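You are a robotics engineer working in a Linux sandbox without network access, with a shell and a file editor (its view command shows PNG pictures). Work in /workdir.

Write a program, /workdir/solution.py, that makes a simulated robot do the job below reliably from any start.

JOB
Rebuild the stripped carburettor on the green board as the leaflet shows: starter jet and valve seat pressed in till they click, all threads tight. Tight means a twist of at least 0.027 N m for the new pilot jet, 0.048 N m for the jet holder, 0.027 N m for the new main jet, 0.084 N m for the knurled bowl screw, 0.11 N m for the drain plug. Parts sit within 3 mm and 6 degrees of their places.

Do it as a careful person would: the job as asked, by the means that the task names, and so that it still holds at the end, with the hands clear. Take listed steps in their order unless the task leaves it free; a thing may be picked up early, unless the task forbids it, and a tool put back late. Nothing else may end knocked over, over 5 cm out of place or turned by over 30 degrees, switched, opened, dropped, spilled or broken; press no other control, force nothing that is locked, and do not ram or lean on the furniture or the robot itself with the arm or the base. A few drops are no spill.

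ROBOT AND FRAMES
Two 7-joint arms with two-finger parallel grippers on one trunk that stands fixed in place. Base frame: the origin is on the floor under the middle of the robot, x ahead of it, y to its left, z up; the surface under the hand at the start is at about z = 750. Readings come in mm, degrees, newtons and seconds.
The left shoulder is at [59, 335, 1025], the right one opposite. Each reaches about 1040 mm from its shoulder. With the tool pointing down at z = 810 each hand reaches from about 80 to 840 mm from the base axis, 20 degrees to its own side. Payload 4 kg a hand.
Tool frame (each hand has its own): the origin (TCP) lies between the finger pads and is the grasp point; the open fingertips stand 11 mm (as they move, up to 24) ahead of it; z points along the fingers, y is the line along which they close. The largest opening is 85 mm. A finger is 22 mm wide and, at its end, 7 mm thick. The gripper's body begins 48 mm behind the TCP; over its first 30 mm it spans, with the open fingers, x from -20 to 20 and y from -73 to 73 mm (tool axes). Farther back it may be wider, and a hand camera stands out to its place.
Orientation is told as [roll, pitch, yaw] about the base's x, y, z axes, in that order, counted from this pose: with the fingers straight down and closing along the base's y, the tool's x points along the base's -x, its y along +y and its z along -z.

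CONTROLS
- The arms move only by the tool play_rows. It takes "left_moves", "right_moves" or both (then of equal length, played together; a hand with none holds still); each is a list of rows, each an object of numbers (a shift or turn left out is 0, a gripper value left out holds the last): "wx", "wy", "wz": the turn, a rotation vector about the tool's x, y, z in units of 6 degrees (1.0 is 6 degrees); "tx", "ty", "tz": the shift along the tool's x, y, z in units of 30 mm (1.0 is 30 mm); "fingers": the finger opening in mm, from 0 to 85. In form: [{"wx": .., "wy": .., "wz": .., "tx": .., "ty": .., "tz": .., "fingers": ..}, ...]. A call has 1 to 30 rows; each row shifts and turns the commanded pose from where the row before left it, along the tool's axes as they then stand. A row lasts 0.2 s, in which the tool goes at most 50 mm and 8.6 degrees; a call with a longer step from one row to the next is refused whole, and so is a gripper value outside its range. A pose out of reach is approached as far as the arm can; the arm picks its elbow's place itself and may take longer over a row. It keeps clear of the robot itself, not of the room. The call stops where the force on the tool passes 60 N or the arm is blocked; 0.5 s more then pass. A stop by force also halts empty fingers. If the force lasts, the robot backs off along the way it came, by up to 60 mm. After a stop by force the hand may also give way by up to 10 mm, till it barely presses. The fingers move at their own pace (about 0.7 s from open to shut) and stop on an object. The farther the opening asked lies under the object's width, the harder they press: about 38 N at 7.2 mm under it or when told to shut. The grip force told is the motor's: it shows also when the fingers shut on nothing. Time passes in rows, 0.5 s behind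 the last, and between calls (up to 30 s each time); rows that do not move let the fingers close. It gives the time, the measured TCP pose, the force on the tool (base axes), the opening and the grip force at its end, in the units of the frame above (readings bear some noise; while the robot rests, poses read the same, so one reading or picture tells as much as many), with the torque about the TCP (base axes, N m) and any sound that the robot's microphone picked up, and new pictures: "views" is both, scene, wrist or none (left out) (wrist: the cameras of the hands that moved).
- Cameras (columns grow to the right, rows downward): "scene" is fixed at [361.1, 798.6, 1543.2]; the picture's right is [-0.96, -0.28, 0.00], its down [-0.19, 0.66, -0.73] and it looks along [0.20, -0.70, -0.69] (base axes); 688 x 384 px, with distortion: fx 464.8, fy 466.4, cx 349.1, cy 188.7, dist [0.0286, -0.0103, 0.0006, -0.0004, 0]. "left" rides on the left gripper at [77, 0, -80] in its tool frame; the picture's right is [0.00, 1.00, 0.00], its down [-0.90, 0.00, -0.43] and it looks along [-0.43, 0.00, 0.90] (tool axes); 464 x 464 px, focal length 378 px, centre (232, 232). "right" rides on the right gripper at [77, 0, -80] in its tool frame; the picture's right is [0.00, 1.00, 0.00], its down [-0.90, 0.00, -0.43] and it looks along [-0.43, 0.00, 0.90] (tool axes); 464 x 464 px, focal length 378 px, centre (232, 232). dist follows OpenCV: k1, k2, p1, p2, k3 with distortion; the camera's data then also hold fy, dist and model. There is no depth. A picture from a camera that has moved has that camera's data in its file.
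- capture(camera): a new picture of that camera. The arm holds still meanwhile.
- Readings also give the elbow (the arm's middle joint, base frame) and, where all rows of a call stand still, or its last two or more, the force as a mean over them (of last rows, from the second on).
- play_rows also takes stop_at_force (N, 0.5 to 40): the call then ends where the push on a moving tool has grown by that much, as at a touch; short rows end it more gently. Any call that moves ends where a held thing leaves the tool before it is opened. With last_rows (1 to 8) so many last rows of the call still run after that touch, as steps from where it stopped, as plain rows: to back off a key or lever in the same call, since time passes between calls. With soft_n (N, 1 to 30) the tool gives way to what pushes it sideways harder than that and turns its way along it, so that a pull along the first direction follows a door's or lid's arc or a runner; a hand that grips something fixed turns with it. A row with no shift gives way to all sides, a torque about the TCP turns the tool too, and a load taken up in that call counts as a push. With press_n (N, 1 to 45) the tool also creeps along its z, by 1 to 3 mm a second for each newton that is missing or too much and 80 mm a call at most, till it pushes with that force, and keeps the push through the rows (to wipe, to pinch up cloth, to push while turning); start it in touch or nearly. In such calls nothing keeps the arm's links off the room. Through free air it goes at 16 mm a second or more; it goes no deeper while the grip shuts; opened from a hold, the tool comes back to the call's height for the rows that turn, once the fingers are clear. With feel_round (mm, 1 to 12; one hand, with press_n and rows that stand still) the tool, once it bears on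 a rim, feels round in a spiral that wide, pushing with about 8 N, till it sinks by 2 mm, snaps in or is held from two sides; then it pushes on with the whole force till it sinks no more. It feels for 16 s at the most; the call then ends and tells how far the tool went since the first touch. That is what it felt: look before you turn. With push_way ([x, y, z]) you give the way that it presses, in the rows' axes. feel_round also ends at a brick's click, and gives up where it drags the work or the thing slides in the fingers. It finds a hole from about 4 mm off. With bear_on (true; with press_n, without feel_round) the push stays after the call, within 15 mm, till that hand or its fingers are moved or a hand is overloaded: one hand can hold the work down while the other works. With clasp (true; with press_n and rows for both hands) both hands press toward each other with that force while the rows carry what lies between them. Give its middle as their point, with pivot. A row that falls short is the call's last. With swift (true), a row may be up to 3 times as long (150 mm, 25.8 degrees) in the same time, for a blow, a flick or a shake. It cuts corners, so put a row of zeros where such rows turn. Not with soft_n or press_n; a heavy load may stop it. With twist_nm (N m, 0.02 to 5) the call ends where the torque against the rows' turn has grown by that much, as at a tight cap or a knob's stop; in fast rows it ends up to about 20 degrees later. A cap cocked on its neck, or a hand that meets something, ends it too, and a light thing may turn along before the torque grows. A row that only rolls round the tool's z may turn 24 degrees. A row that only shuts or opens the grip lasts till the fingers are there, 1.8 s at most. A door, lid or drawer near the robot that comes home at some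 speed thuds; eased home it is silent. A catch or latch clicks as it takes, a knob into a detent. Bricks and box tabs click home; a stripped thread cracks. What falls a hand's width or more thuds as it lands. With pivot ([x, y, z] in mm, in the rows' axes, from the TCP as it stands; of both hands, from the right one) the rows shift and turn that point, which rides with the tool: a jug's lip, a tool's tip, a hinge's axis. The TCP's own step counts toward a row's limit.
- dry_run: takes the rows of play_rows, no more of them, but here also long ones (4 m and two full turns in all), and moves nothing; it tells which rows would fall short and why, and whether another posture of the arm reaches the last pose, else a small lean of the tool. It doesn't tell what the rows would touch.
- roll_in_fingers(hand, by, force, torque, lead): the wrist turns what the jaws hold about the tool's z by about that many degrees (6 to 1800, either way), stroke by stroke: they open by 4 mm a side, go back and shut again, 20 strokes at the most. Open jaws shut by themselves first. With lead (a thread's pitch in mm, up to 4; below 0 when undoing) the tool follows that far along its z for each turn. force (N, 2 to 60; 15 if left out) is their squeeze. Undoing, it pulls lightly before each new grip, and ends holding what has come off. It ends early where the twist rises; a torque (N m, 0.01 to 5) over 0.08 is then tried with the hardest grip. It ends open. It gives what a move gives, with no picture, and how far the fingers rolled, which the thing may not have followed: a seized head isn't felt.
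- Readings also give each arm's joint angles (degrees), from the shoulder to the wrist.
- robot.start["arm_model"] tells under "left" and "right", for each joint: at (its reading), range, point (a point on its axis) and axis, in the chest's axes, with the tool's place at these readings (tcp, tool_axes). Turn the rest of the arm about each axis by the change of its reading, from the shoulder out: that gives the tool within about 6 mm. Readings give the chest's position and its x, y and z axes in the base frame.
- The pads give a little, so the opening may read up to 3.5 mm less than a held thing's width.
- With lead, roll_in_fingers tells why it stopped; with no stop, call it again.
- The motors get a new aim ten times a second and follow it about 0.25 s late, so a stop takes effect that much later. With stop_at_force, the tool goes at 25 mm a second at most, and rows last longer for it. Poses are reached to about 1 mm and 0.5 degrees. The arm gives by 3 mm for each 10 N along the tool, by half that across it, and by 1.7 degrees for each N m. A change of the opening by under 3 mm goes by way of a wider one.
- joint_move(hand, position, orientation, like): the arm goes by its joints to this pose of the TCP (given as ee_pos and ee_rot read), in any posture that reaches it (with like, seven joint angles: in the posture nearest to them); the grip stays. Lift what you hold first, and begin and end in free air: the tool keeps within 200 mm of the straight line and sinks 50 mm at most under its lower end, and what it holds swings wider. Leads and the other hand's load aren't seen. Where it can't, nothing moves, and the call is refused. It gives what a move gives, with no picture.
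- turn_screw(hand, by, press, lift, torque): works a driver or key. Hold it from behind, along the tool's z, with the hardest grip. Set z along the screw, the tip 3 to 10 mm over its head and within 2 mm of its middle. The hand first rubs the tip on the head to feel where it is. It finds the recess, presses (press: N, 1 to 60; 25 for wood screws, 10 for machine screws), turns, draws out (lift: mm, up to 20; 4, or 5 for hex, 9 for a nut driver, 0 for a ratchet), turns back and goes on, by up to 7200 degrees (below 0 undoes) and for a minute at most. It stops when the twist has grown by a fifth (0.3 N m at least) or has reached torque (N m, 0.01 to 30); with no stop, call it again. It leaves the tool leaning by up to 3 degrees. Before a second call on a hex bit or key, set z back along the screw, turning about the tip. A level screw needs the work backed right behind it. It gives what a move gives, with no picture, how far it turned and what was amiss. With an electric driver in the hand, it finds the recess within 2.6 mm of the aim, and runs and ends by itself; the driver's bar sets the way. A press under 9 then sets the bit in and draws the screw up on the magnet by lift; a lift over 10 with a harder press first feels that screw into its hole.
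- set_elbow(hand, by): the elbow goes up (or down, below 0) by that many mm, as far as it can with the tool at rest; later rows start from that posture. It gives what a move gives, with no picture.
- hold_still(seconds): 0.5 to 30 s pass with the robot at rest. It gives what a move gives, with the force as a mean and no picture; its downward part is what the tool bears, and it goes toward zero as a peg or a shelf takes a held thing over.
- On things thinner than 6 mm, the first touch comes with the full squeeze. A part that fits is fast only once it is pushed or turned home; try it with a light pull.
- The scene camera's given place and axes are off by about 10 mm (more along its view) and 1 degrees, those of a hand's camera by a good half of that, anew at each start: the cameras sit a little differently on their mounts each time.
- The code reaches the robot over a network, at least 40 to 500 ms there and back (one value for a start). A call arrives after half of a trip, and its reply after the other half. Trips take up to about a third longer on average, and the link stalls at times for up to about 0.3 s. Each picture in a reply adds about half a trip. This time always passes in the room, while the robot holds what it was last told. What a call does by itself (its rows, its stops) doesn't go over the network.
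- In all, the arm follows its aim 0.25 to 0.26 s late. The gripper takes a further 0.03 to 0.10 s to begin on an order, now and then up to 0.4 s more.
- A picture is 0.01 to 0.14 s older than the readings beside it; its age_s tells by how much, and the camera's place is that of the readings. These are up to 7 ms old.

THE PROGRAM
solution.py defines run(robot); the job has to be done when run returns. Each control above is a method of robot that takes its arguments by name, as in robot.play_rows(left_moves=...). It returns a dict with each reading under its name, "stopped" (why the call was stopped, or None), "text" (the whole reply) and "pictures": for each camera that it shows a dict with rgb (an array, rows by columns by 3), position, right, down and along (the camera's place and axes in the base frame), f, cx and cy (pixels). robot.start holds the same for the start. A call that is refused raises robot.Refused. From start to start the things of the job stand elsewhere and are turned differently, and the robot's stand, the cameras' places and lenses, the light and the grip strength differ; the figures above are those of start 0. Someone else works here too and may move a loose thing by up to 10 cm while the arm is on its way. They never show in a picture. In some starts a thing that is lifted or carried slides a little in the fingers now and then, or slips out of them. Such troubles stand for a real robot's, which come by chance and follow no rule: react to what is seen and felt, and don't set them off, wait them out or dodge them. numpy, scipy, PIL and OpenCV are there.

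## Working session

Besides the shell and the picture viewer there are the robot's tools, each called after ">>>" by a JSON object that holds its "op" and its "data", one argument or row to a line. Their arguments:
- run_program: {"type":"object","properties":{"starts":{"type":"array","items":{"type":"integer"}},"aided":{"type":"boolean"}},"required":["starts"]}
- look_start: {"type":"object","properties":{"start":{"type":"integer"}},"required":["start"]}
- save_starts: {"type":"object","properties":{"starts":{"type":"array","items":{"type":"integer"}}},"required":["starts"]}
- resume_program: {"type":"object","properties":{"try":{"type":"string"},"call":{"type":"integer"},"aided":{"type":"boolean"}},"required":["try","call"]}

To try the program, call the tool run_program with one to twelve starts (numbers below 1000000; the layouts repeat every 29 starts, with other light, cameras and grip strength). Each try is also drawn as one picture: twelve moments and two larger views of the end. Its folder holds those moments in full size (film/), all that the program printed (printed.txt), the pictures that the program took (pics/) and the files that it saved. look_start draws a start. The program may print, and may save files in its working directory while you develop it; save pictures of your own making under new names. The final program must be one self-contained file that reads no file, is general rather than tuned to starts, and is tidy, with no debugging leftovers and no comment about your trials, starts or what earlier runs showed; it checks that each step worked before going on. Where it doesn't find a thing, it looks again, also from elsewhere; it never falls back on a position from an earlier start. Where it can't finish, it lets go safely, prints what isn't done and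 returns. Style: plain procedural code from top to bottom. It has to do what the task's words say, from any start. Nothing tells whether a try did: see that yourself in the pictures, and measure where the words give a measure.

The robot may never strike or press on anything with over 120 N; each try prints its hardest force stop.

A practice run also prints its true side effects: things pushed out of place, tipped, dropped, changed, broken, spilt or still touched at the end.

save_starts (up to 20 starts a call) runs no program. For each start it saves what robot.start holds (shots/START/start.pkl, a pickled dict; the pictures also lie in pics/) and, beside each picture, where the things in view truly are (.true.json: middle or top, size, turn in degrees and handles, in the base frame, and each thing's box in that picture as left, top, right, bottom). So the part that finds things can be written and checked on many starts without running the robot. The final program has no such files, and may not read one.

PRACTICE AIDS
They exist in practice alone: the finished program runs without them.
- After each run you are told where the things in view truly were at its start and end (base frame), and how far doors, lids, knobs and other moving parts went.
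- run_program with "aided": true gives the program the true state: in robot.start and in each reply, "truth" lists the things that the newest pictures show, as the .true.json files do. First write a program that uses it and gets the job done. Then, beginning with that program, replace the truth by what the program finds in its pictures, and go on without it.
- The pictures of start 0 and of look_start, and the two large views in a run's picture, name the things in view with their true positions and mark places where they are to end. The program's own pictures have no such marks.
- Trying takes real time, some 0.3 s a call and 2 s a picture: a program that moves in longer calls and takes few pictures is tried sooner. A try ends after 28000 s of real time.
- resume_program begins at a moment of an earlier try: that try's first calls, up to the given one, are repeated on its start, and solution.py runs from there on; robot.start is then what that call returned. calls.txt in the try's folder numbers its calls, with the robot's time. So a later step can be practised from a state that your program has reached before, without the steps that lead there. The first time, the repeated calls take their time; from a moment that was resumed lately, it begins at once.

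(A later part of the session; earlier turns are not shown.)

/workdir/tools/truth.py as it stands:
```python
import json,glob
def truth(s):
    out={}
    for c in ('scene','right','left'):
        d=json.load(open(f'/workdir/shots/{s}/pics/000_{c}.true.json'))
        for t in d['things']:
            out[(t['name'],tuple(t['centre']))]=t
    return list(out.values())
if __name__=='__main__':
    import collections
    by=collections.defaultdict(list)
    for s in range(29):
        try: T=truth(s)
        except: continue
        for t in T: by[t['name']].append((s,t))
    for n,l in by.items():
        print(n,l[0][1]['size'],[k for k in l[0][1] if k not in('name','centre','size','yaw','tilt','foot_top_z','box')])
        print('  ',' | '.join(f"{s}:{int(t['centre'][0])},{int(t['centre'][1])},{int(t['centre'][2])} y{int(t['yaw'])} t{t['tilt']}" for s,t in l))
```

```bash
cd /workdir; cat src/25_models.py src/30_vision.py
```

```text
# ---------------------------------------------------------------- the carburettor and its parts
# The body's frame lies under its stand, x toward the intake. A part's frame lies at its foot.

DECK = 103.2
BARREL_Z = 76.5


def boss(x, y, diameter, bottom, top, bore):
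    return joined(prism(ring(diameter, x, y), bottom, top), mark(ring(bore, x, y), top, spacing=1.5))


def tube(diameter, x0, x1):
    return placed(prism(ring(diameter), x0, x1, 3.0), shifted(Z_TO_X, BARREL_Z * Z))


STAND = box(-60, 60, -55, 55, 0, 11.5, 6)
BODY = joined(
    boss(5, 0, 15, DECK, DECK + 16, 7.4), boss(-15, 0, 14, DECK, DECK + 10, 8.8),
    boss(22, 0, 9, DECK, DECK + 8, 5), boss(-22, -19, 9, DECK, DECK + 8, 5),
    *[boss(s * 46.3, 0, 10.2, 95, DECK + 1.7, 5) for s in (-1, 1)],
    *[box(-8, 26, s * 14.2, s * 17.9, DECK, DECK + 5) for s in (-1, 1)],
    *[box(-34.5, -25.5, s * 7.5, s * 10.5, DECK, 129) for s in (-1, 1)],
    mark(rectangle(-34.6, 34.6, -23.6, 23.6, 4), DECK + 5, spacing=3),
    prism(rectangle(-42.1, 42.1, -31, 31, 9), DECK - 6, DECK, 3.0),
    tube(33.3, 53.3, 67.3), tube(40.4, 50.3, 53.3), tube(44.7, -54.2, -40), STAND,
    unlined(tube(34, -40, 50)), unlined(prism(ring(46), 10, 70)))

SHAPES = {
    "starter jet": turned_part((ring(4), 6.5), (ring(6), 21), bore=2.3),
    "pilot jet": turned_part((ring(4.4), 6), (ring(7.2), 15.4)),
    "valve seat": turned_part((ring(8.6), 4.5), (ring(11), 14), bore=5.5),
    "jet holder": turned_part((ring(5.8), 7), (hexagon(10), 19), bore=4.5),
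    "main jet": turned_part((ring(3.9), 4.5), (hexagon(8), 12), bore=2),
    "float needle": turned_part((ring(3.5), 3), (ring(4.9), 14), (ring(2.4), 16)),
    "jet baffle": turned_part((ring(17.4), 13), bore=12.5),
    "drain plug": turned_part((ring(9), 6.5), (ring(16.5), 8), (hexagon(13.7), 18)),
    **dict.fromkeys(("first screw", "second screw"), turned_part((ring(4), 48), (ring(12.7), 59))),
    "copper washer": turned_part((ring(17), 2), bore=10.8),
    "twin float": joined(
        *[rounded_box(-11, 30.7, s * 10, s * 22.5, 0, 21.2, 4) for s in (-1, 1)],
        box(-15.85, -7.7, -16.2, 16.2, 21.6, 22.4, 1.0), box(-30.5, -15.85, -6.6, 6.6, 21.6, 22.4, 1.0),
        placed(prism(ring(2.8, sides=12), -12.1, 12.1, 1.0, False), frame((-28.9, 0, 23.4), turn(90 * X)))),
    "gasket": joined(
        mark(rectangle(-41, 41, -29.75, 29.75, 8), 2), mark(rectangle(-37, 37, -26, 26, 4), 2),
        blocks(*[(-37, 37, s * 26, s * 29.75, 0, 2) for s in (-1, 1)], (37, 41, -26, 26, 0, 2), (-41, -37, -26, 26, 0, 2))),
    "float bowl": joined(
        prism(rectangle(-40.2, 40.2, -29.2, 29.2, 7.75), 0, 36.3, 3), boss(0, 0, 23.1, 39, 46.4, 19.4),
        mark(rectangle(-37.65, 37.65, -26.65, 26.65, 6), 39, spacing=3), blocks((-36, 36, -25, 25, 36, 39)),
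        *[boss(s * 46.5, 0, 10, 0, 38, 5.5) for s in (-1, 1)]),
    "intake collar": joined(prism(ring(49.5, sides=36), -7, 7), mark(ring(37, sides=36), 7),
                            mark(ring(37, sides=36), -7, -Z)),
}

# The board's frame lies in the middle of its top, x away from the robot.
SLAB = box(-125, 125, -300, 300, -12, 0, 6)
RACKS = joined(
    box(-70.3, -49.7, 101, 263.5, 0, 7, 4), box(10, 30.2, 191.2, 263.5, 0, 6, 4), box(75.2, 95.2, -281, -208.2, 0, 48, 4),
    box(3, 27, -281.8, -254, 0, 8, 4), box(2, 28, -226, -218, 0, 9, 4),
    blocks((-55, -47, -261, -228, 0, 4), (-93, -85, -261, -228, 0, 4), (38, 93, -104, -98.5, 0, 9), (38, 93, -181.5, -175.5, 0, 9)))
BOARD = joined(SLAB, RACKS)
SURROUNDINGS = joined(
    blocks((-174, 600, -1200, 1200, -60, -12), (142, 600, -420, 160, -12, 35), (55, 400, -1000, -425, -12, 150)),
    unlined(placed(prism(np.array([(140, -12), (340, -12), (340, 262)]), -590, -150, 500), frame(rotation=turn(90 * X)))))
RACKED = {
    "gasket": frame((65, -140, 9), turn(90 * Z)), "copper washer": frame((15, -222, 9)),
    "first screw": frame((85, -222, 2)), "second screw": frame((85, -267, 2)),
    "intake collar": frame((-69, -245, 25), turn(90 * X))}
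SYMMETRY = {"jet holder": 60, "main jet": 60, "drain plug": 60, "twin float": 360, "float bowl": 180, "gasket": 180}
LARGE = {"twin float": ((8, 14, 20), 40), "float bowl": ((34, 40, 46), 18)}


# ---------------------------------------------------------------- pictures and edge fitting

def look(hand):
    return make_view(call("capture", camera=hand)["pictures"][hand], hand, tool(hand), opening(hand))


def make_view(picture, hand, measured, gap):
    """A hand's picture. The steady offset between the camera's reported place and the tool's is taken out."""
    axes = Rotation.from_matrix(np.c_[picture["right"], picture["down"], picture["along"]]).as_matrix()
    nominal = frame(CAMERA_PLACE, Rotation.from_matrix(CAMERA_AXES).as_matrix())
    reported = frame(picture["position"], axes)
    state["offsets"][hand].append((reported @ inverse(nominal))[:3, 3] - measured[:3, 3])
    reported = shifted(reported, -np.median(state["offsets"][hand], axis=0))
    hand_pose = reported @ inverse(nominal)
    rgb = picture["rgb"].astype(np.float32) / 255
    return {"hand": hand, "gap": gap, "reported": reported, "tool": hand_pose, "f": picture["f"],
            "centre": np.array([picture["cx"], picture["cy"]]) - 0.5, "rgb": rgb,
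            "smooth": cv2.GaussianBlur(np.sqrt(rgb), (0, 0), 0.6),
            "gripper": placed(blocks(*finger_blocks(gap)), hand_pose)["solids"]}


def camera(view, mount=None):
    mount = state["mount"][view["hand"]] if mount is None else mount
    return view["reported"] @ frame(mount[:3], turn(mount[3:]))


def project(view, points, eye=None):
    eye = camera(view) if eye is None else eye
    local = (np.asarray(points, float) - eye[:3, 3]) @ eye[:3, :3]
    return view["centre"] + view["f"] * local[..., :2] / np.maximum(local[..., 2:], 1.0)


def sight(view, pixels):
    """The eye and the directions in which it sees these pixels."""
    eye, flat = camera(view), (np.asarray(pixels, float) - view["centre"]) / view["f"]
    return eye[:3, 3], np.concatenate([flat, np.ones_like(flat[..., :1])], -1) @ eye[:3, :3].T


def on_level(view, pixels, z):
    eye, rays = sight(view, pixels)
    return eye + rays * (z - eye[2]) / rays[..., 2:]


def in_picture(view, pixels, margin=3):
    return ((pixels > margin) & (pixels < np.array(view["rgb"].shape[1::-1]) - 1 - margin)).all(-1)


def sample(image, pixels):
    pixels = pixels.astype(np.float32)
    return cv2.remap(image, pixels[..., 0], pixels[..., 1], cv2.INTER_CUBIC, borderMode=cv2.BORDER_REPLICATE)


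def shown_edges(view, shape, pose, others=()):
    """The shape's edge points that this view should show, in the shape's frame."""
    eye = camera(view)[:3, 3]
    local_eye, edges = apply(inverse(pose), eye), shape["edges"]
    toward = local_eye - edges[:, :3]
    first, second = (toward * edges[:, 6:9]).sum(1) > 0, (toward * edges[:, 9:12]).sum(1) > 0
    edges = edges[(first != second) | (first & second & (edges[:, 12] > 0))]
    edges = edges[~hidden(edges[:, :3], local_eye, shape["solids"])]
    points = apply(pose, edges[:, :3])
    blocked = hidden(points, eye, others) | hidden(points, eye, view["gripper"] if shape["solids"] else (), 0.3)
    return edges[~blocked & in_picture(view, project(view, points))]


def find_edges(view, edges, pose, reach):
    """Search across each projected edge for a step in colour: its place, normal and strength."""
    pixels = project(view, apply(pose, edges[:, :3]))
    along = project(view, apply(pose, edges[:, :3] + 0.1 * edges[:, 3:6])) - pixels
    normals = along[:, ::-1] * [1, -1] / (np.linalg.norm(along, axis=1, keepdims=True) + 1e-9)
    offsets = np.arange(-reach - 1, reach + 1.01, 0.25)
    profile = sample(view["smooth"], pixels[:, None] + offsets[:, None] * normals[:, None])
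    slope, offsets = np.linalg.norm(profile[:, 4:] - profile[:, :-4], axis=2), offsets[3:-3]
    before, here, after = slope[:, :-2], slope[:, 1:-1], slope[:, 2:]
    merit = ((here >= before) & (here > after)) * np.sqrt(here) * np.exp(-0.5 * (offsets / reach) ** 2)
    best = np.arange(len(edges)), merit.argmax(1)
    bend = np.minimum(before[best] - 2 * here[best] + after[best], -1e-6)
    offset = offsets[best[1]] + np.clip(0.125 * (before[best] - after[best]) / bend, -0.25, 0.25)
    strength = np.clip(here[best] / 0.06 - 0.15, 0, 1) * (merit[best] > 0)
    return pixels + offset[:, None] * normals, normals, strength


def fit_edges(sights, guess, spread, reaches, others=()):
    """Adjust parameters till the shapes' edges lie on those in the pictures.

    sights(parameters) lists (view, camera pose, shape, shape's pose); spread says how far each parameter
    may be off. Returns the parameters and the share of the edges' length that was matched.
    """
    guess, spread = np.array(guess, float), np.array(spread, float)
    values = guess.copy()
    for reach in reaches:
        found = []
        for view, eye, shape, pose in sights(values):
            view = dict(view, reported=view["reported"] @ inverse(camera(view)) @ eye)
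            edges = shown_edges(view, shape, pose, others)
            found.append((edges, *find_edges(view, edges, pose, reach)) if len(edges) else None)
        if not any(found):
            return values, 0.0

        def misses(parameters):
            return np.concatenate([((project(view, apply(pose, f[0][:, :3]), eye) - f[1]) * f[2]).sum(1)
                                   for (view, eye, _, pose), f in zip(sights(parameters), found) if f])

        length = np.concatenate([f[0][:, 13] for f in found if f])
        strength = np.concatenate([f[3] for f in found if f])
        miss = misses(values)
        slopes = np.array([(misses(values + change) - miss) / 0.01 for change in 0.01 * np.eye(len(values))]).T
        change = np.zeros(len(values))
        for _ in range(4):
            weights = np.sqrt(length) * strength / (1 + ((miss + slopes @ change) / (reach / 3)) ** 2)
            change = np.linalg.solve(slopes.T * weights @ slopes + np.diag(spread ** -2),
                                     (guess - values) * spread ** -2 - slopes.T @ (weights * miss))
        values, miss = values + change, miss + slopes @ change
    return values, float((length * strength * np.exp(-(miss / 0.9) ** 2)).sum() / length.sum())


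def nudged(pose, change):
    return frame(pose[:3, 3] + change[:3], turn(change[3:6]) @ pose[:3, :3])


def fit_pose(views, shape, pose, spread, reaches=(5, 3, 2, 1.5), others=()):
    """Refine a shape's pose; spread is how far it may be off along and about the base's axes."""
    def sights(change):
        moved = nudged(pose, change)
        return [(view, eye, shape, moved) for view, eye in zip(views, eyes)]

    eyes = [camera(view) for view in views]
    change, match = fit_edges(sights, np.zeros(6), spread, reaches, others)
    return nudged(pose, change), match


def finger_sights(view, mount, gap):
    """The pale strips on the fingers' flanks, whose place on the hand is known."""
    return [(view, camera(view, mount), FINGER_STRIP,
             view["tool"] @ frame((11.0, s * (gap / 2 + 4.27), fingertip(gap) - 2.8))) for s in (-1, 1)]


def mount_from_fingers(views):
    """How the camera sits on its mount, from the strips on the fingers: a wide search, then a fit."""
    across, deep = np.arange(-13, 13.1, 1.0), np.arange(-14, 14.1, 2.0)
    shifts = np.stack(np.meshgrid(across, across, deep), -1).reshape(-1, 3)
    edges = FINGER_STRIP["edges"][::3]
    outward = 1.2 * np.cross(edges[:, 3:6], edges[:, 6:9])
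    score = np.zeros(len(shifts))
    for view in views:
        grey = view["smooth"].mean(2)
        for _, eye, _, pose in finger_sights(view, np.zeros(6), view["gap"]):
            inner, outer = (sample(grey, project(view, apply(pose, edges[:, :3] + s * outward)
                                                 - (shifts @ eye[:3, :3].T)[:, None], eye)) for s in (-1, 1))
            score += np.clip(inner - outer, -0.08, 0.08).sum(1)

    def sights(values):
        return [s for view, slack in zip(views, values[6:]) for s in finger_sights(view, values[:6], view["gap"] + slack)]

    guess = np.r_[shifts[score.argmax()], np.zeros(3 + len(views))]
    values, match = fit_edges(sights, guess, [3] * 3 + [0.6] * 3 + [0.25] * len(views), (7, 5, 3, 2, 1.5, 1.5))
    return values[:6], match


def edge_field(view, blur):
    """At each pixel the direction of the edge there, as a doubled angle, and how clear it is."""
    if ("field", blur) not in view:
        image = cv2.GaussianBlur(view["smooth"], (0, 0), 0.1 + blur / 3)
        du, dv = (cv2.Scharr(image, -1, *order) / 32 for order in ((1, 0), (0, 1)))
        field = np.dstack([(du * du - dv * dv).sum(2), 2 * (du * dv).sum(2)])
        field /= (du * du + dv * dv).sum(2, keepdims=True) + 0.025 ** 2
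        view["field", blur] = cv2.GaussianBlur(field, (0, 0), blur)
    return view["field", blur]


def slide_pose(views, shape, pose, radius, step, blur, others=()):
    """Slide the pose level to where the shape's edges agree best with the pictures. Returns it and its merit."""
    span = np.arange(-(radius // step), radius // step + 1) * step
    shifts = np.array([(x, y, 0) for x in span for y in span if np.hypot(x, y) <= radius])
    total, weight = np.zeros(len(shifts)), 0.0
    for view in views:
        edges = shown_edges(view, shape, pose, others)
        if len(edges):
            every = max(1, len(edges) // 150)
            edges, eye = edges[::every], camera(view)
            points = apply(pose, edges[:, :3])
            du, dv = (project(view, apply(pose, edges[:, :3] + edges[:, 3:6] * edges[:, 13:]), eye) - project(view, points, eye)).T
            length = np.hypot(du, dv) + 1e-9
            pixels = project(view, points + shifts[:, None], eye).astype(np.float32)
            field = cv2.remap(edge_field(view, blur), pixels, None, cv2.INTER_LINEAR)
            total += every * (field * np.c_[dv * dv - du * du, -2 * du * dv] / length[:, None]).sum((1, 2))
            weight += every * length.sum()
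    return shifted(pose, shifts[total.argmax()]), float(total.max() / (weight + 10))
```

```bash
cd /workdir; cat src/40_world.py src/50_search.py; cat /tmp/a.py
```

```text
# ---------------------------------------------------------------- room for the gripper

def gripper_blocks(gap):
    """The whole hand in the tool frame: fingers, body, wrist, camera and its housing."""
    return finger_blocks(gap) + [(-20, 20, -73, 73, -78, -48), (-46, 46, -46, 46, -300, -78),
                                 (60, 100, -20, 20, -112, -70), (0, 78, -46, 46, -190, -150)]


def separation(solid, others):
    """How far a convex solid stands from the nearest of the others, at the least; below 0 they overlap."""
    def beyond(a, b):
        return ((b["corners"] @ a["planes"][:, :3].T).min(0) - a["planes"][:, 3]).max()

    return min((max(beyond(solid, other), beyond(other, solid)) for other in others), default=np.inf)


def clearance(pose, gap, solids):
    """How far the hand stands from the nearest of the solids, at the least."""
    corners = np.array([block_solid(*block)["corners"] for block in gripper_blocks(gap)])
    low, high, placed_corners = corners.min(1), corners.max(1), apply(pose, corners)
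    to_tool, least = inverse(pose), np.inf
    for solid in solids:
        local = apply(to_tool, solid["corners"])
        apart = np.maximum(local.min(0) - high, low - local.max(0)).max(1)
        if apart.min() < least:
            planes = solid["planes"]
            apart = np.maximum(apart, ((placed_corners @ planes[:, :3].T).min(1) - planes[:, 3]).max(1))
            least = min(least, apart.min())
    return float(least)


def aimed(hand, point, yaw, distance, lean=0.0):
    """The tool pose from which the hand's camera looks at the point."""
    axes = pointing_down(yaw, lean)
    return leaned(hand, frame(point - axes @ (CAMERA_PLACE + distance * CAMERA_AXES[:, 2]), axes), point)


# ---------------------------------------------------------------- finding the board and the things on it

def green(rgb):
    red, strength, blue = np.moveaxis(rgb + 0.015, -1, 0)
    return (strength > 1.15 * red) & (strength > 0.98 * blue)


def board_from_colour(views):
    """The place where a rectangle of the board's size covers the most green."""
    points = []
    for view in views:
        pixels = np.argwhere(ndimage.binary_opening(green(view["rgb"]), iterations=2))[::3, ::-1]
        points.append(on_level(view, pixels, BOARD_Z))
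    points, best = np.vstack(points), (0, None)
    for yaw in np.arange(-20, 20.1, 1.0):
        local = points @ turn(yaw * Z)
        covered, xs, ys = np.histogram2d(local[:, 0], local[:, 1], [np.arange(100, 1100, 4), np.arange(-800, 800, 4)])
        share = cv2.blur((covered > 0).astype(np.float32), (149, 61)) + cv2.blur((covered > 0).astype(np.float32), (153, 65))
        i, j = np.unravel_index(share.argmax(), share.shape)
        if share[i, j] > best[0]:
            best = share[i, j], frame(turn(yaw * Z) @ [xs[i] + 2, ys[j] + 2, BOARD_Z], turn(yaw * Z))
    return best[1]


def fit_board(views, board):
    """The board's pose and, along with it, finer values for how both cameras sit on their mounts."""
    def sights(values):
        pose, mounts = nudged(board, np.r_[values[:2], 0, 0, 0, values[2]]), dict(zip(HANDS, values[3:].reshape(2, 6)))
        return ([(view, camera(view, mounts[view["hand"]]), BOARD, pose) for view in views]
                + [s for view in state["finger views"] for s in finger_sights(view, mounts[view["hand"]], view["gap"])])

    guess = np.r_[0, 0, 0, state["mount"]["left"], state["mount"]["right"]]
    values, match = fit_edges(sights, guess, [5, 5, 2] + ([0.3] * 3 + [0.15] * 3) * 2, (9, 5, 3, 2, 1.5))
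    state["mount"] = dict(zip(HANDS, values[3:].reshape(2, 6)))
    return nudged(board, np.r_[values[:2], 0, 0, 0, values[2]]), match


def outline_mask(view, solids, grow=0):
    """The pixels that the solids cover."""
    mask, eye = np.zeros(view["rgb"].shape[:2], np.uint8), camera(view)
    for solid in solids:
        if ((solid["corners"] - eye[:3, 3]) @ eye[:3, 2]).min() > 5:
            corners = np.round(8 * project(view, solid["corners"], eye)).astype(np.int32)
            cv2.fillConvexPoly(mask, cv2.convexHull(corners), 1, shift=3)
    return cv2.dilate(mask, np.ones((2 * grow + 1,) * 2, np.uint8)) > 0


def on_board(points, margin=0.0):
    local = apply(inverse(state["board"]), points)
    return (abs(local[..., :2]) <= np.array([125, 300]) - margin).all(-1)


def grounded(points):
    """The points, put down on the board or on the bench beside it."""
    points = np.array(points, float)
    points[..., 2] = np.where(on_board(points), BOARD_Z, BENCH_Z)
    return points


def ground_grid(step):
    xs, ys = np.meshgrid(np.arange(-172, 150, step), np.arange(-430, 450, step), indexing="ij")
    return grounded(apply(state["board"], np.stack([xs, ys, 0 * xs], -1)))


def gathered(views, images, points, solids=()):
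    """What each view's image shows at the points; NaN where it is hidden or outside."""
    layers = []
    for view, image in zip(views, images):
        image = np.where(outline_mask(view, view["gripper"], 6) | outline_mask(view, solids, 2), np.nan, image)
        pixels = project(view, points).astype(np.float32)
        layers.append(cv2.remap(image.astype(np.float32), pixels, None, cv2.INTER_LINEAR, borderValue=np.nan))
    return np.array(layers)


def standing_out(view):
    """How much each pixel differs from its surroundings."""
    around = cv2.medianBlur(np.uint8(255 * view["smooth"]), 31) / 255
    difference = view["smooth"] - around
    hue = difference - difference.mean(2, keepdims=True)
    return abs(difference.mean(2)) + 3 * np.linalg.norm(hue, axis=2)


def peaks(views, heights, size, solids):
    """Places where the views agree that something of about this size stands out at one of the heights, best first."""
    grid = ground_grid(1.5)
    for view in views:
        if "standing out" not in view:
            view["standing out"] = np.sqrt(np.minimum(standing_out(view), 0.25))
    maps = []
    for height in heights:
        layers = gathered(views, [view["standing out"] for view in views], grid + height * Z, solids)
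        count = np.isfinite(layers).sum(0)
        agreed = ((np.nansum(layers, 0) + 0.05) / (count + 0.5)) ** 2
        agreed = cv2.GaussianBlur(agreed.astype(np.float32), (0, 0), size / 1.5 / 5)
        sides = [np.roll(agreed, np.round(size / 1.5 * np.array([np.cos(a), np.sin(a)])).astype(int), (0, 1))
                 for a in np.arange(12) * np.pi / 6]
        maps.append(agreed - np.max([np.minimum(a, b) for a, b in zip(sides, sides[6:])], 0))
    score, level = np.max(maps, 0), np.argmax(maps, 0)
    tops = np.argwhere((score == ndimage.maximum_filter(score, int(size))) & (score > 0.01))
    return [(grid[i, j] + heights[level[i, j]] * Z, score[i, j]) for i, j in sorted(tops, key=lambda top: -score[tuple(top)])]


def corners_of(name):
    return np.vstack([solid["corners"] for solid in SHAPES[name]["solids"]])


def middle_of(name):
    return (corners_of(name).min(0) + corners_of(name).max(0)) / 2


def size_of(name):
    return float(np.linalg.norm(corners_of(name) - middle_of(name), axis=1).max())


def resting(name, rotation, spot, floor):
    """The part's pose when it rests on this floor with its middle over the spot."""
    position = spot - rotation @ middle_of(name)
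    return frame([*position[:2], floor - (corners_of(name) @ rotation[2]).min()], rotation)


def ways_to_rest(name, spot, toppled):
    """Poses that the part may have near this spot, each with how far it may be off."""
    local = apply(inverse(state["board"]), spot)[:2]
    beyond = abs(local) - [125, 300]
    side, slack = beyond.argmax(), size_of(name)
    edge_way = state["board"][:3, 1 - side]
    floors = [BOARD_Z] * int(beyond[side] < slack / 2 + 3) + [BENCH_Z] * int(beyond[side] > -slack / 2)
    spins = [turn(spin * Z) for spin in np.arange(0, SYMMETRY.get(name, 1), 15 if slack > 20 else 20)]
    if not toppled:
        return [(resting(name, spin, spot, floor), [2, 2, 0.2, 0.01, 0.01, 10 if name in SYMMETRY else 0.01])
                for floor in floors for spin in spins]
    rotations = [(turn(tilt * edge_way) @ spin, BENCH_Z) for tilt in (-22, -11, 11, 22) for spin in spins
                 if abs(beyond[side]) < slack + 8]
    if name not in LARGE:
        rotations += [(spin @ turn(180 * X), floor) for spin in spins for floor in floors]
        rotations += [(turn(spin * Z) @ turn(90 * X), floor) for spin in range(0, 360, 20) for floor in floors]
    return [(resting(name, rotation, spot, floor), [2, 2, 1.5, 6, 6, 10]) for rotation, floor in rotations]


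def refine(views, name, pose, spread, others):
    """Fit a part that is within a few mm of this pose. Returns its pose and a merit between 0 and 1."""
    reaches = (8, 5, 3, 2, 1.5) if size_of(name) > 20 else (3, 2, 1.5)
    pose, match = fit_pose(views, SHAPES[name], pose, spread, reaches, others)
    return pose, (match + slide_pose(views, SHAPES[name], pose, 0, 1, 0.8, others)[1]) / 2


def recognise(views, name, spot, radius, toppled, others):
    """The best pose for the part near this spot, and its merit."""
    views = [view for view in views if in_picture(view, project(view, spot), 10)
             and not hidden(spot[None], camera(view)[:3, 3], view["gripper"] + others).any()]
    step, blur = (3.0, 2.5) if size_of(name) > 20 else (1.0, 0.8)
    tries = [(*slide_pose(views, SHAPES[name], pose, radius, step, blur), spread)
             for pose, spread in ways_to_rest(name, spot, toppled)]
    tries = sorted(tries, key=lambda t: -t[1])[:3 if toppled or name in LARGE else 1]
    return max((refine(views, name, pose, spread, others) if agreement > 0.1 else (pose, 0.0)
                for pose, agreement, spread in tries), key=lambda result: result[1], default=(None, 0.0))


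def body_from_survey(views):
    """The body's stand is the largest patch of the board that no view shows green."""
    grid = ground_grid(2.0)
    seen_green = np.nansum(gathered(views, [green(view["rgb"]) for view in views], grid + 8 * Z), 0) > 0.5
    covered = ndimage.binary_closing(~seen_green & on_board(grid, 3), iterations=2)
    patches, count = ndimage.label(ndimage.binary_opening(covered, np.hypot(*np.ogrid[-12:13, -12:13]) <= 12))
    tries = []
    for patch in range(1, count + 1):
        place = grid[patches == patch].mean(0)
        near = [view for view in views if in_picture(view, project(view, place + 100 * Z))]
        plate = max((slide_pose(near, STAND, frame(place, turn(yaw * Z)), 24, 3, 2.5) for yaw in range(0, 180, 5)),
                    key=lambda result: result[1])[0]
        tries += [fit_pose(near, BODY, plate @ frame(rotation=turn(yaw * Z)), [4, 4, 0.1, 0.01, 0.01, 4], (9, 6, 4, 2, 1.5))
                  for yaw in range(0, 360, 90)]
    return max(tries, key=lambda result: result[1], default=(None, 0.0))
exec(open('/workdir/tools/data.py').read())
def err(n,p,T):
    return np.linalg.norm(apply(p,middle_of(n))-T[n]['centre'])
for l in range(int(sys.argv[1]),29,2):
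    V,S,T=calibrated(l); t0=time.time()
    Bp,m=body_from_survey(S); e=inverse(true_body(T))@Bp
    out=['%d body %.1f %.1f m%.2f %.0fs'%(l,np.linalg.norm(e[:2,3]),yaw_of(e),m,time.time()-t0)]
    sol=placed(RACKS,state['board'])['solids']+placed(BODY,Bp)['solids']
    for n,(hs,size) in LARGE.items():
        t0=time.time()
        P=peaks(S,hs,size,sol)[:12]
        R=[(*recognise(S,n,p,32 if 'twin' in n else 12,top,sol),i,top) for i,(p,s) in enumerate(P) for top in (0,1)]
        R=sorted([r for r in R if r[0] is not None],key=lambda r:-r[1]); good=[r for r in R if err(n,r[0],T)<6]; bad=[r for r in R if err(n,r[0],T)>=15]
        out.append('%s e%.1f t%.0f/%d m%.2f #%d top%d bad%.2f %.0fs'%(n[-5:],err(n,R[0][0],T),angle_between(R[0][0][:3,2],Z),T[n]['tilt'],R[0][1],R[0][2],R[0][3],bad[0][1],time.time()-t0))
    print(' | '.join(out),flush=True)
```

```bash
cd /workdir; cat tools/data.py tools/dev.py; cat src/dev_collect.py; cat mk lg
```

```text
exec(open('/workdir/tools/dev.py').read())
NAMES={'stripped carburettor body':'body','twin float':'twin float','jet baffle':'jet baffle','washed float bowl':'float bowl','new pilot jet':'pilot jet','starter jet':'starter jet','float valve seat':'valve seat','jet holder':'jet holder','new main jet':'main jet','drain plug':'drain plug','float needle':'float needle','bowl gasket':'gasket','copper washer':'copper washer','intake collar':'intake collar'}
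def path(layout):
    s=203 if layout==0 else 29+layout
    return sorted(glob.glob(f'/workdir/runs/02[2-4]_start{s}'))[-1]
def data(layout):
    d=pickle.load(open(path(layout)+'/data.pkl','rb'))
    class R: start=d['start']
    begin(R); state['mount']=d['mount']
    for p in d['pics']: p['rgb']=cv2.imdecode(p['png'],1)
    for p in d['pics']: make_view(dict(p,rgb=p['rgb'][:2,:2]),p['hand'],p['tool'],p['w'])
    V=[dict(make_view(p,p['hand'],p['tool'],p['w']),name=p['name']) for p in d['pics']]
    T={NAMES.get(k,k):t for k,t in d['truth'].items()}
    B=true_board(T)
    return V,T,B
def true_board(T):
    b=T['gasket']; R=turn((b['yaw']+90)*Z); return frame(np.r_[b['centre'][:2],762]-R@[65,-140,0],R)
def ortho(view,B,xr,yr,z,s=2,grid=20):
    ys=np.arange(yr[1],yr[0],-1/s); xs=np.arange(xr[1],xr[0],-1/s)
    P=np.stack(np.broadcast_arrays(xs[:,None],ys[None,:],z),-1).astype(float)
    im=(np.clip(sample(view['rgb'],project(view,apply(B,P))),0,1)[...,::-1]*255).astype(np.uint8).copy()
    if grid:
        ov=im.copy()
        for x in range(int(np.ceil(xr[0]/grid))*grid,int(xr[1]),grid):
            v=int(round((xr[1]-x)*s)); cv2.line(ov,(0,v),(im.shape[1],v),(0,255,255),1); cv2.putText(im,str(x),(2,v-2),0,.35,(0,0,255))
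        for y in range(int(np.ceil(yr[0]/grid))*grid,int(yr[1]),grid):
            u=int(round((yr[1]-y)*s)); cv2.line(ov,(u,0),(u,im.shape[0]),(0,255,255),1); cv2.putText(im,str(y),(u+2,12),0,.35,(0,0,255))
        im=cv2.addWeighted(im,.8,ov,.2,0)
    return im
def calibrated(l):
    V,T,B=data(l); S=[v for v in V if v['name']=='survey']
    state['finger views']=[V[i+k] for i,v in enumerate(V) if v['name']=='cal' for k in(-1,0)]
    f=f'/tmp/cal{l}.pkl'
    if not os.path.exists(f): pickle.dump((fit_board(S,board_from_colour(S))[0],state['mount']),open(f,'wb'))
    state['board'],state['mount']=pickle.load(open(f,'rb'))
    return V,S,T
def middle(name):
    c=np.vstack([s['corners'] for s in (BODY if name=='body' else SHAPES[name])['solids']]); return (c.min(0)+c.max(0))/2
SMALL=['starter jet','pilot jet','valve seat','jet holder','main jet','float needle','jet baffle','drain plug']
def true_body(T):
    b=T['body']; return frame([*b['centre'][:2],762],turn(b['yaw']*Z))@frame((3.5,0,0))
import time,sys,glob,pickle,json,os
sys.path.insert(0,'/workdir/tools')
for _f in sorted(glob.glob('/workdir/src/[0-9]*.py')): exec(compile(open(_f).read(),_f,'exec'))
from vw import tile
from truth import truth
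np.set_printoptions(suppress=True,precision=2,linewidth=200)
class FakeRobot:
    def __init__(s,n): s.start=pickle.load(open(f'/workdir/shots/{n%29}/start.pkl','rb'))
def fake(n=0): begin(FakeRobot(n))
def load(path):
    P=pickle.load(open(path,'rb'))
    for h in HANDS: state['offsets'][h]=[]
    for rep in range(2):
        V=[dict(make_view(p,p['hand'],p['tool'] if 'tool' in p else frame(*p['tcp']),p['w']),name=p.get('name')) for p in P]
    return V
def draw(view,items,centre=None,half=40,s=5,others=(),text=None):
    if centre is None:
        centre=apply(items[0][1],np.vstack([b['corners'] for b in items[0][0]['solids']]).mean(0))
    c=project(view,centre) if len(centre)==3 else np.array(centre,float)
    M=np.array([[s,0,(half-c[0])*s],[0,s,(half-c[1])*s]],float)
    im=cv2.warpAffine((view['rgb'][...,::-1]*255).astype(np.uint8),M,(int(2*half*s),)*2,flags=cv2.INTER_CUBIC)
    for shape,pose in items:
        e=shown_edges(view,shape,pose,others)
        for q in project(view,apply(pose,e[:,:3])):
            cv2.circle(im,tuple(int(v*16) for v in (M@np.r_[q,1])),14,(255,0,255),-1,cv2.LINE_AA,4)
    if text: cv2.putText(im,text,(2,14),0,.45,(0,255,255))
    return im
def mounts0():
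    fake(0); state['mount']['left']=np.array([2.3,2.8,-0.1,0.27,-0.43,-0.06]); state['mount']['right']=np.array([5.2,1.1,-2.4,0.27,0.11,-0.2])
def opt(name,f,d,vs,pose,spread=[2,2,1,.01,.01,10],steps=(1,.5,.25),first=(8,5,3,2,1.5),reach=(1.5,)):
    d=np.array(d,float)
    pose,m=fit_pose(vs,f(d),pose,spread,first)
    for step in steps:
      for rep in range(2):
        for k in range(len(d)):
            for s in(-step,step):
                d2=d.copy(); d2[k]+=s
                p2,m2=fit_pose(vs,f(d2),pose,spread,reach)
                if m2>m+3e-4: d,pose,m=d2,p2,m2
    print(name,d,pose[:3,3],yaw_of(pose),angle_between(pose[:3,2],Z),round(m,2))
    return d,pose
def fitdims(name,f,d,vs,pose,spread,dspread,reaches=(8,5,3,2,1.5,1.5)):
    vs=[v for v in vs if len(shown_edges(v,f(np.array(d,float)),pose))>12]
    """Gauss-Newton on dimensions and pose; edge rows must keep their count under small changes"""
    d=np.array(d,float); d0=d.copy(); ch=np.zeros(6); sp=np.r_[spread,dspread]
    for reach in reaches:
        sh=f(d); sh['edges']=np.c_[sh['edges'],np.arange(len(sh['edges']))]; P=nudged(pose,ch)
        F=[]
        for v in vs:
            e=shown_edges(v,sh,P); F.append((e[:,14].astype(int),e[:,13],*find_edges(v,e,P,reach)))
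        def miss(E,P): return np.concatenate([((project(v,apply(P,E[q[0],:3]))-q[2])*q[3]).sum(1) for v,q in zip(vs,F)])
        m=miss(sh['edges'],P); J=[(miss(sh['edges'],nudged(pose,ch+c))-m)/.01 for c in .01*np.eye(6)]
        for k in range(len(d)):
            for s in(1e-4,-1e-4):
                E=f(d+s*np.eye(len(d))[k])['edges']
                if len(E)==len(sh['edges']) and abs(E[:,:3]-sh['edges'][:,:3]).max()<.01: J.append((miss(E,P)-m)/s); break
            else: J.append(0*m); print('stuck',k)
        J=np.array(J).T; L=np.concatenate([q[1] for q in F]); S=np.concatenate([q[4] for q in F]); x=np.zeros(len(sp))
        for _ in range(4):
            w=np.sqrt(L)*S/(1+((m+J@x)/(reach/3))**2)
            x=np.linalg.solve(J.T*w@J+np.diag(sp**-2.),-np.r_[ch,d-d0]*sp**-2.-J.T@(w*m))
        ch+=x[:6]; d+=x[6:]
    P=nudged(pose,ch); print(name,d,P[:3,3],'yaw %.1f tilt %.1f'%(yaw_of(P),angle_between(P[:3,2],Z)),'match %.2f'%fit_pose(vs,f(d),P,spread,(1.5,))[1])
    return d,P
import os, json
START=int(os.getcwd().split('start')[-1]) if 'start' in os.getcwd() else 0
def print(*a,**k):
    with open('log.txt','a') as f: f.write(' '.join(str(x) for x in a)+'\n')
import pickle, time
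np.set_printoptions(suppress=True, precision=2, linewidth=200)
PICS=[]; TRUTH={}
def note(r):
    t=r.get('truth')
    if t:
        for x in (t['things'] if isinstance(t,dict) else t):
            TRUTH[x['name']+(str(round(x['centre'][1],-1)) if 'screw' in x['name'] else '')]=x
def snap(hand,name=''):
    r=call('capture',camera=hand); p=r['pictures'][hand]; note(r)
    v=make_view(p,hand,tool(hand),opening(hand))
    q={k:p[k] for k in('position','right','down','along','f','cx','cy')}
    PICS.append(dict(q,png=cv2.imencode('.png',p['rgb'])[1],tool=tool(hand),hand=hand,w=opening(hand),name=name))
    return v
_call=call
def call(name,**a):
    r=_call(name,**a)
    if name=='play_rows':
        h='left' if 'left_moves' in a else 'right'
        with open('joints.txt','a') as f: f.write('%s %.1f %s %s %s\n'%(h,r['t'],r[h+'_ee_pos'],r[h+'_ee_rot'],r[h+'_joint angles']))
    return r
def save(): pickle.dump(dict(pics=PICS,truth=TRUTH,mount=state['mount'],start=state['robot'].start),open('data.pkl','wb'))
def board_rough(robot):
    pts=[]
    for name,p in robot.start['pictures'].items():
        if name=='scene': continue
        rgb=p['rgb'].astype(float)+4
        m=(rgb[...,1]>1.25*rgb[...,0])&(rgb[...,1]>1.05*rgb[...,2])
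        m=ndimage.binary_opening(m,iterations=3)
        v,u=np.nonzero(m)
        d=p['along']+np.outer((u-231.5)/p['f'],p['right'])+np.outer((v-231.5)/p['f'],p['down'])
        q=p['position']+d*((762-p['position'][2])/d[:,2:])
        pts.append(q[(q[:,0]<900)&(abs(q[:,1])<600)])
    q=np.vstack(pts); lo,hi=np.percentile(q,[.2,99.8],axis=0)
    print('board',lo,hi)
    return (lo+hi)/2
def run(robot):
    begin(robot); note(robot.start)
    b=board_rough(robot)
    park('right'); park('left'); print('parked',state['now']['left_joint angles'],state['now']['right_joint angles'],state['now']['t'])
    for hand in HANDS:
        ys=np.array((400,285,170,55))*SIDE[hand]
        for far in (0,1):
            for y in (ys[::-1] if far else ys):
                pt=np.array([b[0]+(-30 if far else 0),b[1]+y,762])
                az=heading(pt-state['shoulder'][hand])
                yaw=180 if far else SIDE[hand]*max(0,SIDE[hand]*az+22)
                goal=aimed(hand,pt,yaw,300)
                r=move(hand,goal,fingers=85)
                e=np.linalg.norm(tool(hand)[:3,3]-goal[:3,3])
                if e>4 or r['stopped']: print('off',hand,y,far,e,r['stopped'],r[hand+'_joint angles'],stretch(hand,goal))
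                v=snap(hand,'survey')
                if not far and y==ys[2]:
                    play(hand,[row(fingers=20)]); v2=snap(hand,'cal')
                    state['mount'][hand],m=mount_from_fingers([v,v2]); print('mount',hand,state['mount'][hand],round(m,2))
        park(hand)
    save()
    T=dict(TRUTH); body=T['stripped carburettor body']; yaw=body['yaw']
    B=frame([*body['centre'][:2],762],turn(yaw*Z))@frame((3.5,0,0))
    solids=placed(BODY,B)['solids']+placed(blocks((-200,200,-500,500,-50,0),(70,100,-285,-205,0,62),(-95,-44,-255,-235,0,52),(150,400,-600,600,0,60),(190,400,150,600,0,300)),frame([*b[:2],762]))['solids']
    t=T.get('washed float bowl')
    if t: solids+=placed(blocks((-52,52,-30,30,-30,28)),frame(t['centre'],turn(t['yaw']*Z)))['solids']
    for hand in HANDS:
        todo=[(n,t) for n,t in T.items() if 'board' not in n and n[:5] not in('knurl','bowl ','coppe','intak') and (t['centre'][1]>0)==(hand=='left') and 'body' not in n and any(k in n for k in('jet','float','plug'))]
        for n,t in sorted(todo,key=lambda q:q[1]['centre'][1]*SIDE[hand]):
            p=np.array(t['centre'],float)+np.r_[np.random.uniform(-3,3,2),0]; big='bowl' in n or 'twin' in n
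            others=solids[:-1] if 'bowl' in n else solids
            az=heading(p-state['shoulder'][hand]); found=None
            for d in((200,250) if big else (165,200,250)):
                ok=[]
                for u in range(30,331,20):
                    g=aimed(hand,p,az+u,d)
                    if reachable(hand,g) and clearance(g,85,solids)>8 and not hidden((p+np.array([[0,0,0],[0,0,-4]])),apply(g,CAMERA_PLACE),[s for s in others if s['corners'][:,2].max()>790],3).any(): ok.append((u,g))
                u0=present_wrist_turn(hand)
                pairs=[(abs(a[0]-u0)*.3+abs(abs(a[0]-c[0])-90),a[1],c[1]) for a in ok for c in ok if abs(a[0]-c[0])>=40]
                if pairs: found=min(pairs,key=lambda q:q[0]); break
            if not found: print('no view',n); continue
            for k,g in enumerate(found[1:]):
                mid=[frame(tool(hand)[:3,3]+s*(g[:3,3]-tool(hand)[:3,3]),turn(s*wrap(yaw_of(g)-yaw_of(tool(hand)))*Z)@tool(hand)[:3,:3]) for s in(.25,.5,.75)]
                direct=k and all(clearance(m,85,solids)>8 for m in mid)
                r=(move if direct else travel)(hand,g,fingers=85)
                if r['stopped']: print('stopped',n,r['stopped'])
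                snap(hand,n)
        park(hand)
    save(); print('end',state['now']['t'],sorted(TRUTH))
#!/bin/sh
cd /workdir && cat src/[0-9]*.py $(for f in "$@"; do echo src/$f.py; done) > solution.py && python3 -c "import solution"
#!/bin/sh
d=$(ls -d /workdir/runs/* | tail -1); [ -n "$1" ] && d=$(ls -d /workdir/runs/$1*)
sed 's/ M \[[^]]*\]//; s/the force on the tool changed by as much as was asked/FORCE/' $d/log.txt | sed "s,| stop: None,,; s, tilt , T,; s, yaw , Y," | cut -c1-600
awk '{n[$1]++; r[$1]+=$2; s[$1]+=$3} END{for(k in n) printf "%s n=%d real=%.0f sim=%.0f; ",k,n[k],r[k],s[k]; print ""}' $d/times.txt; date
```

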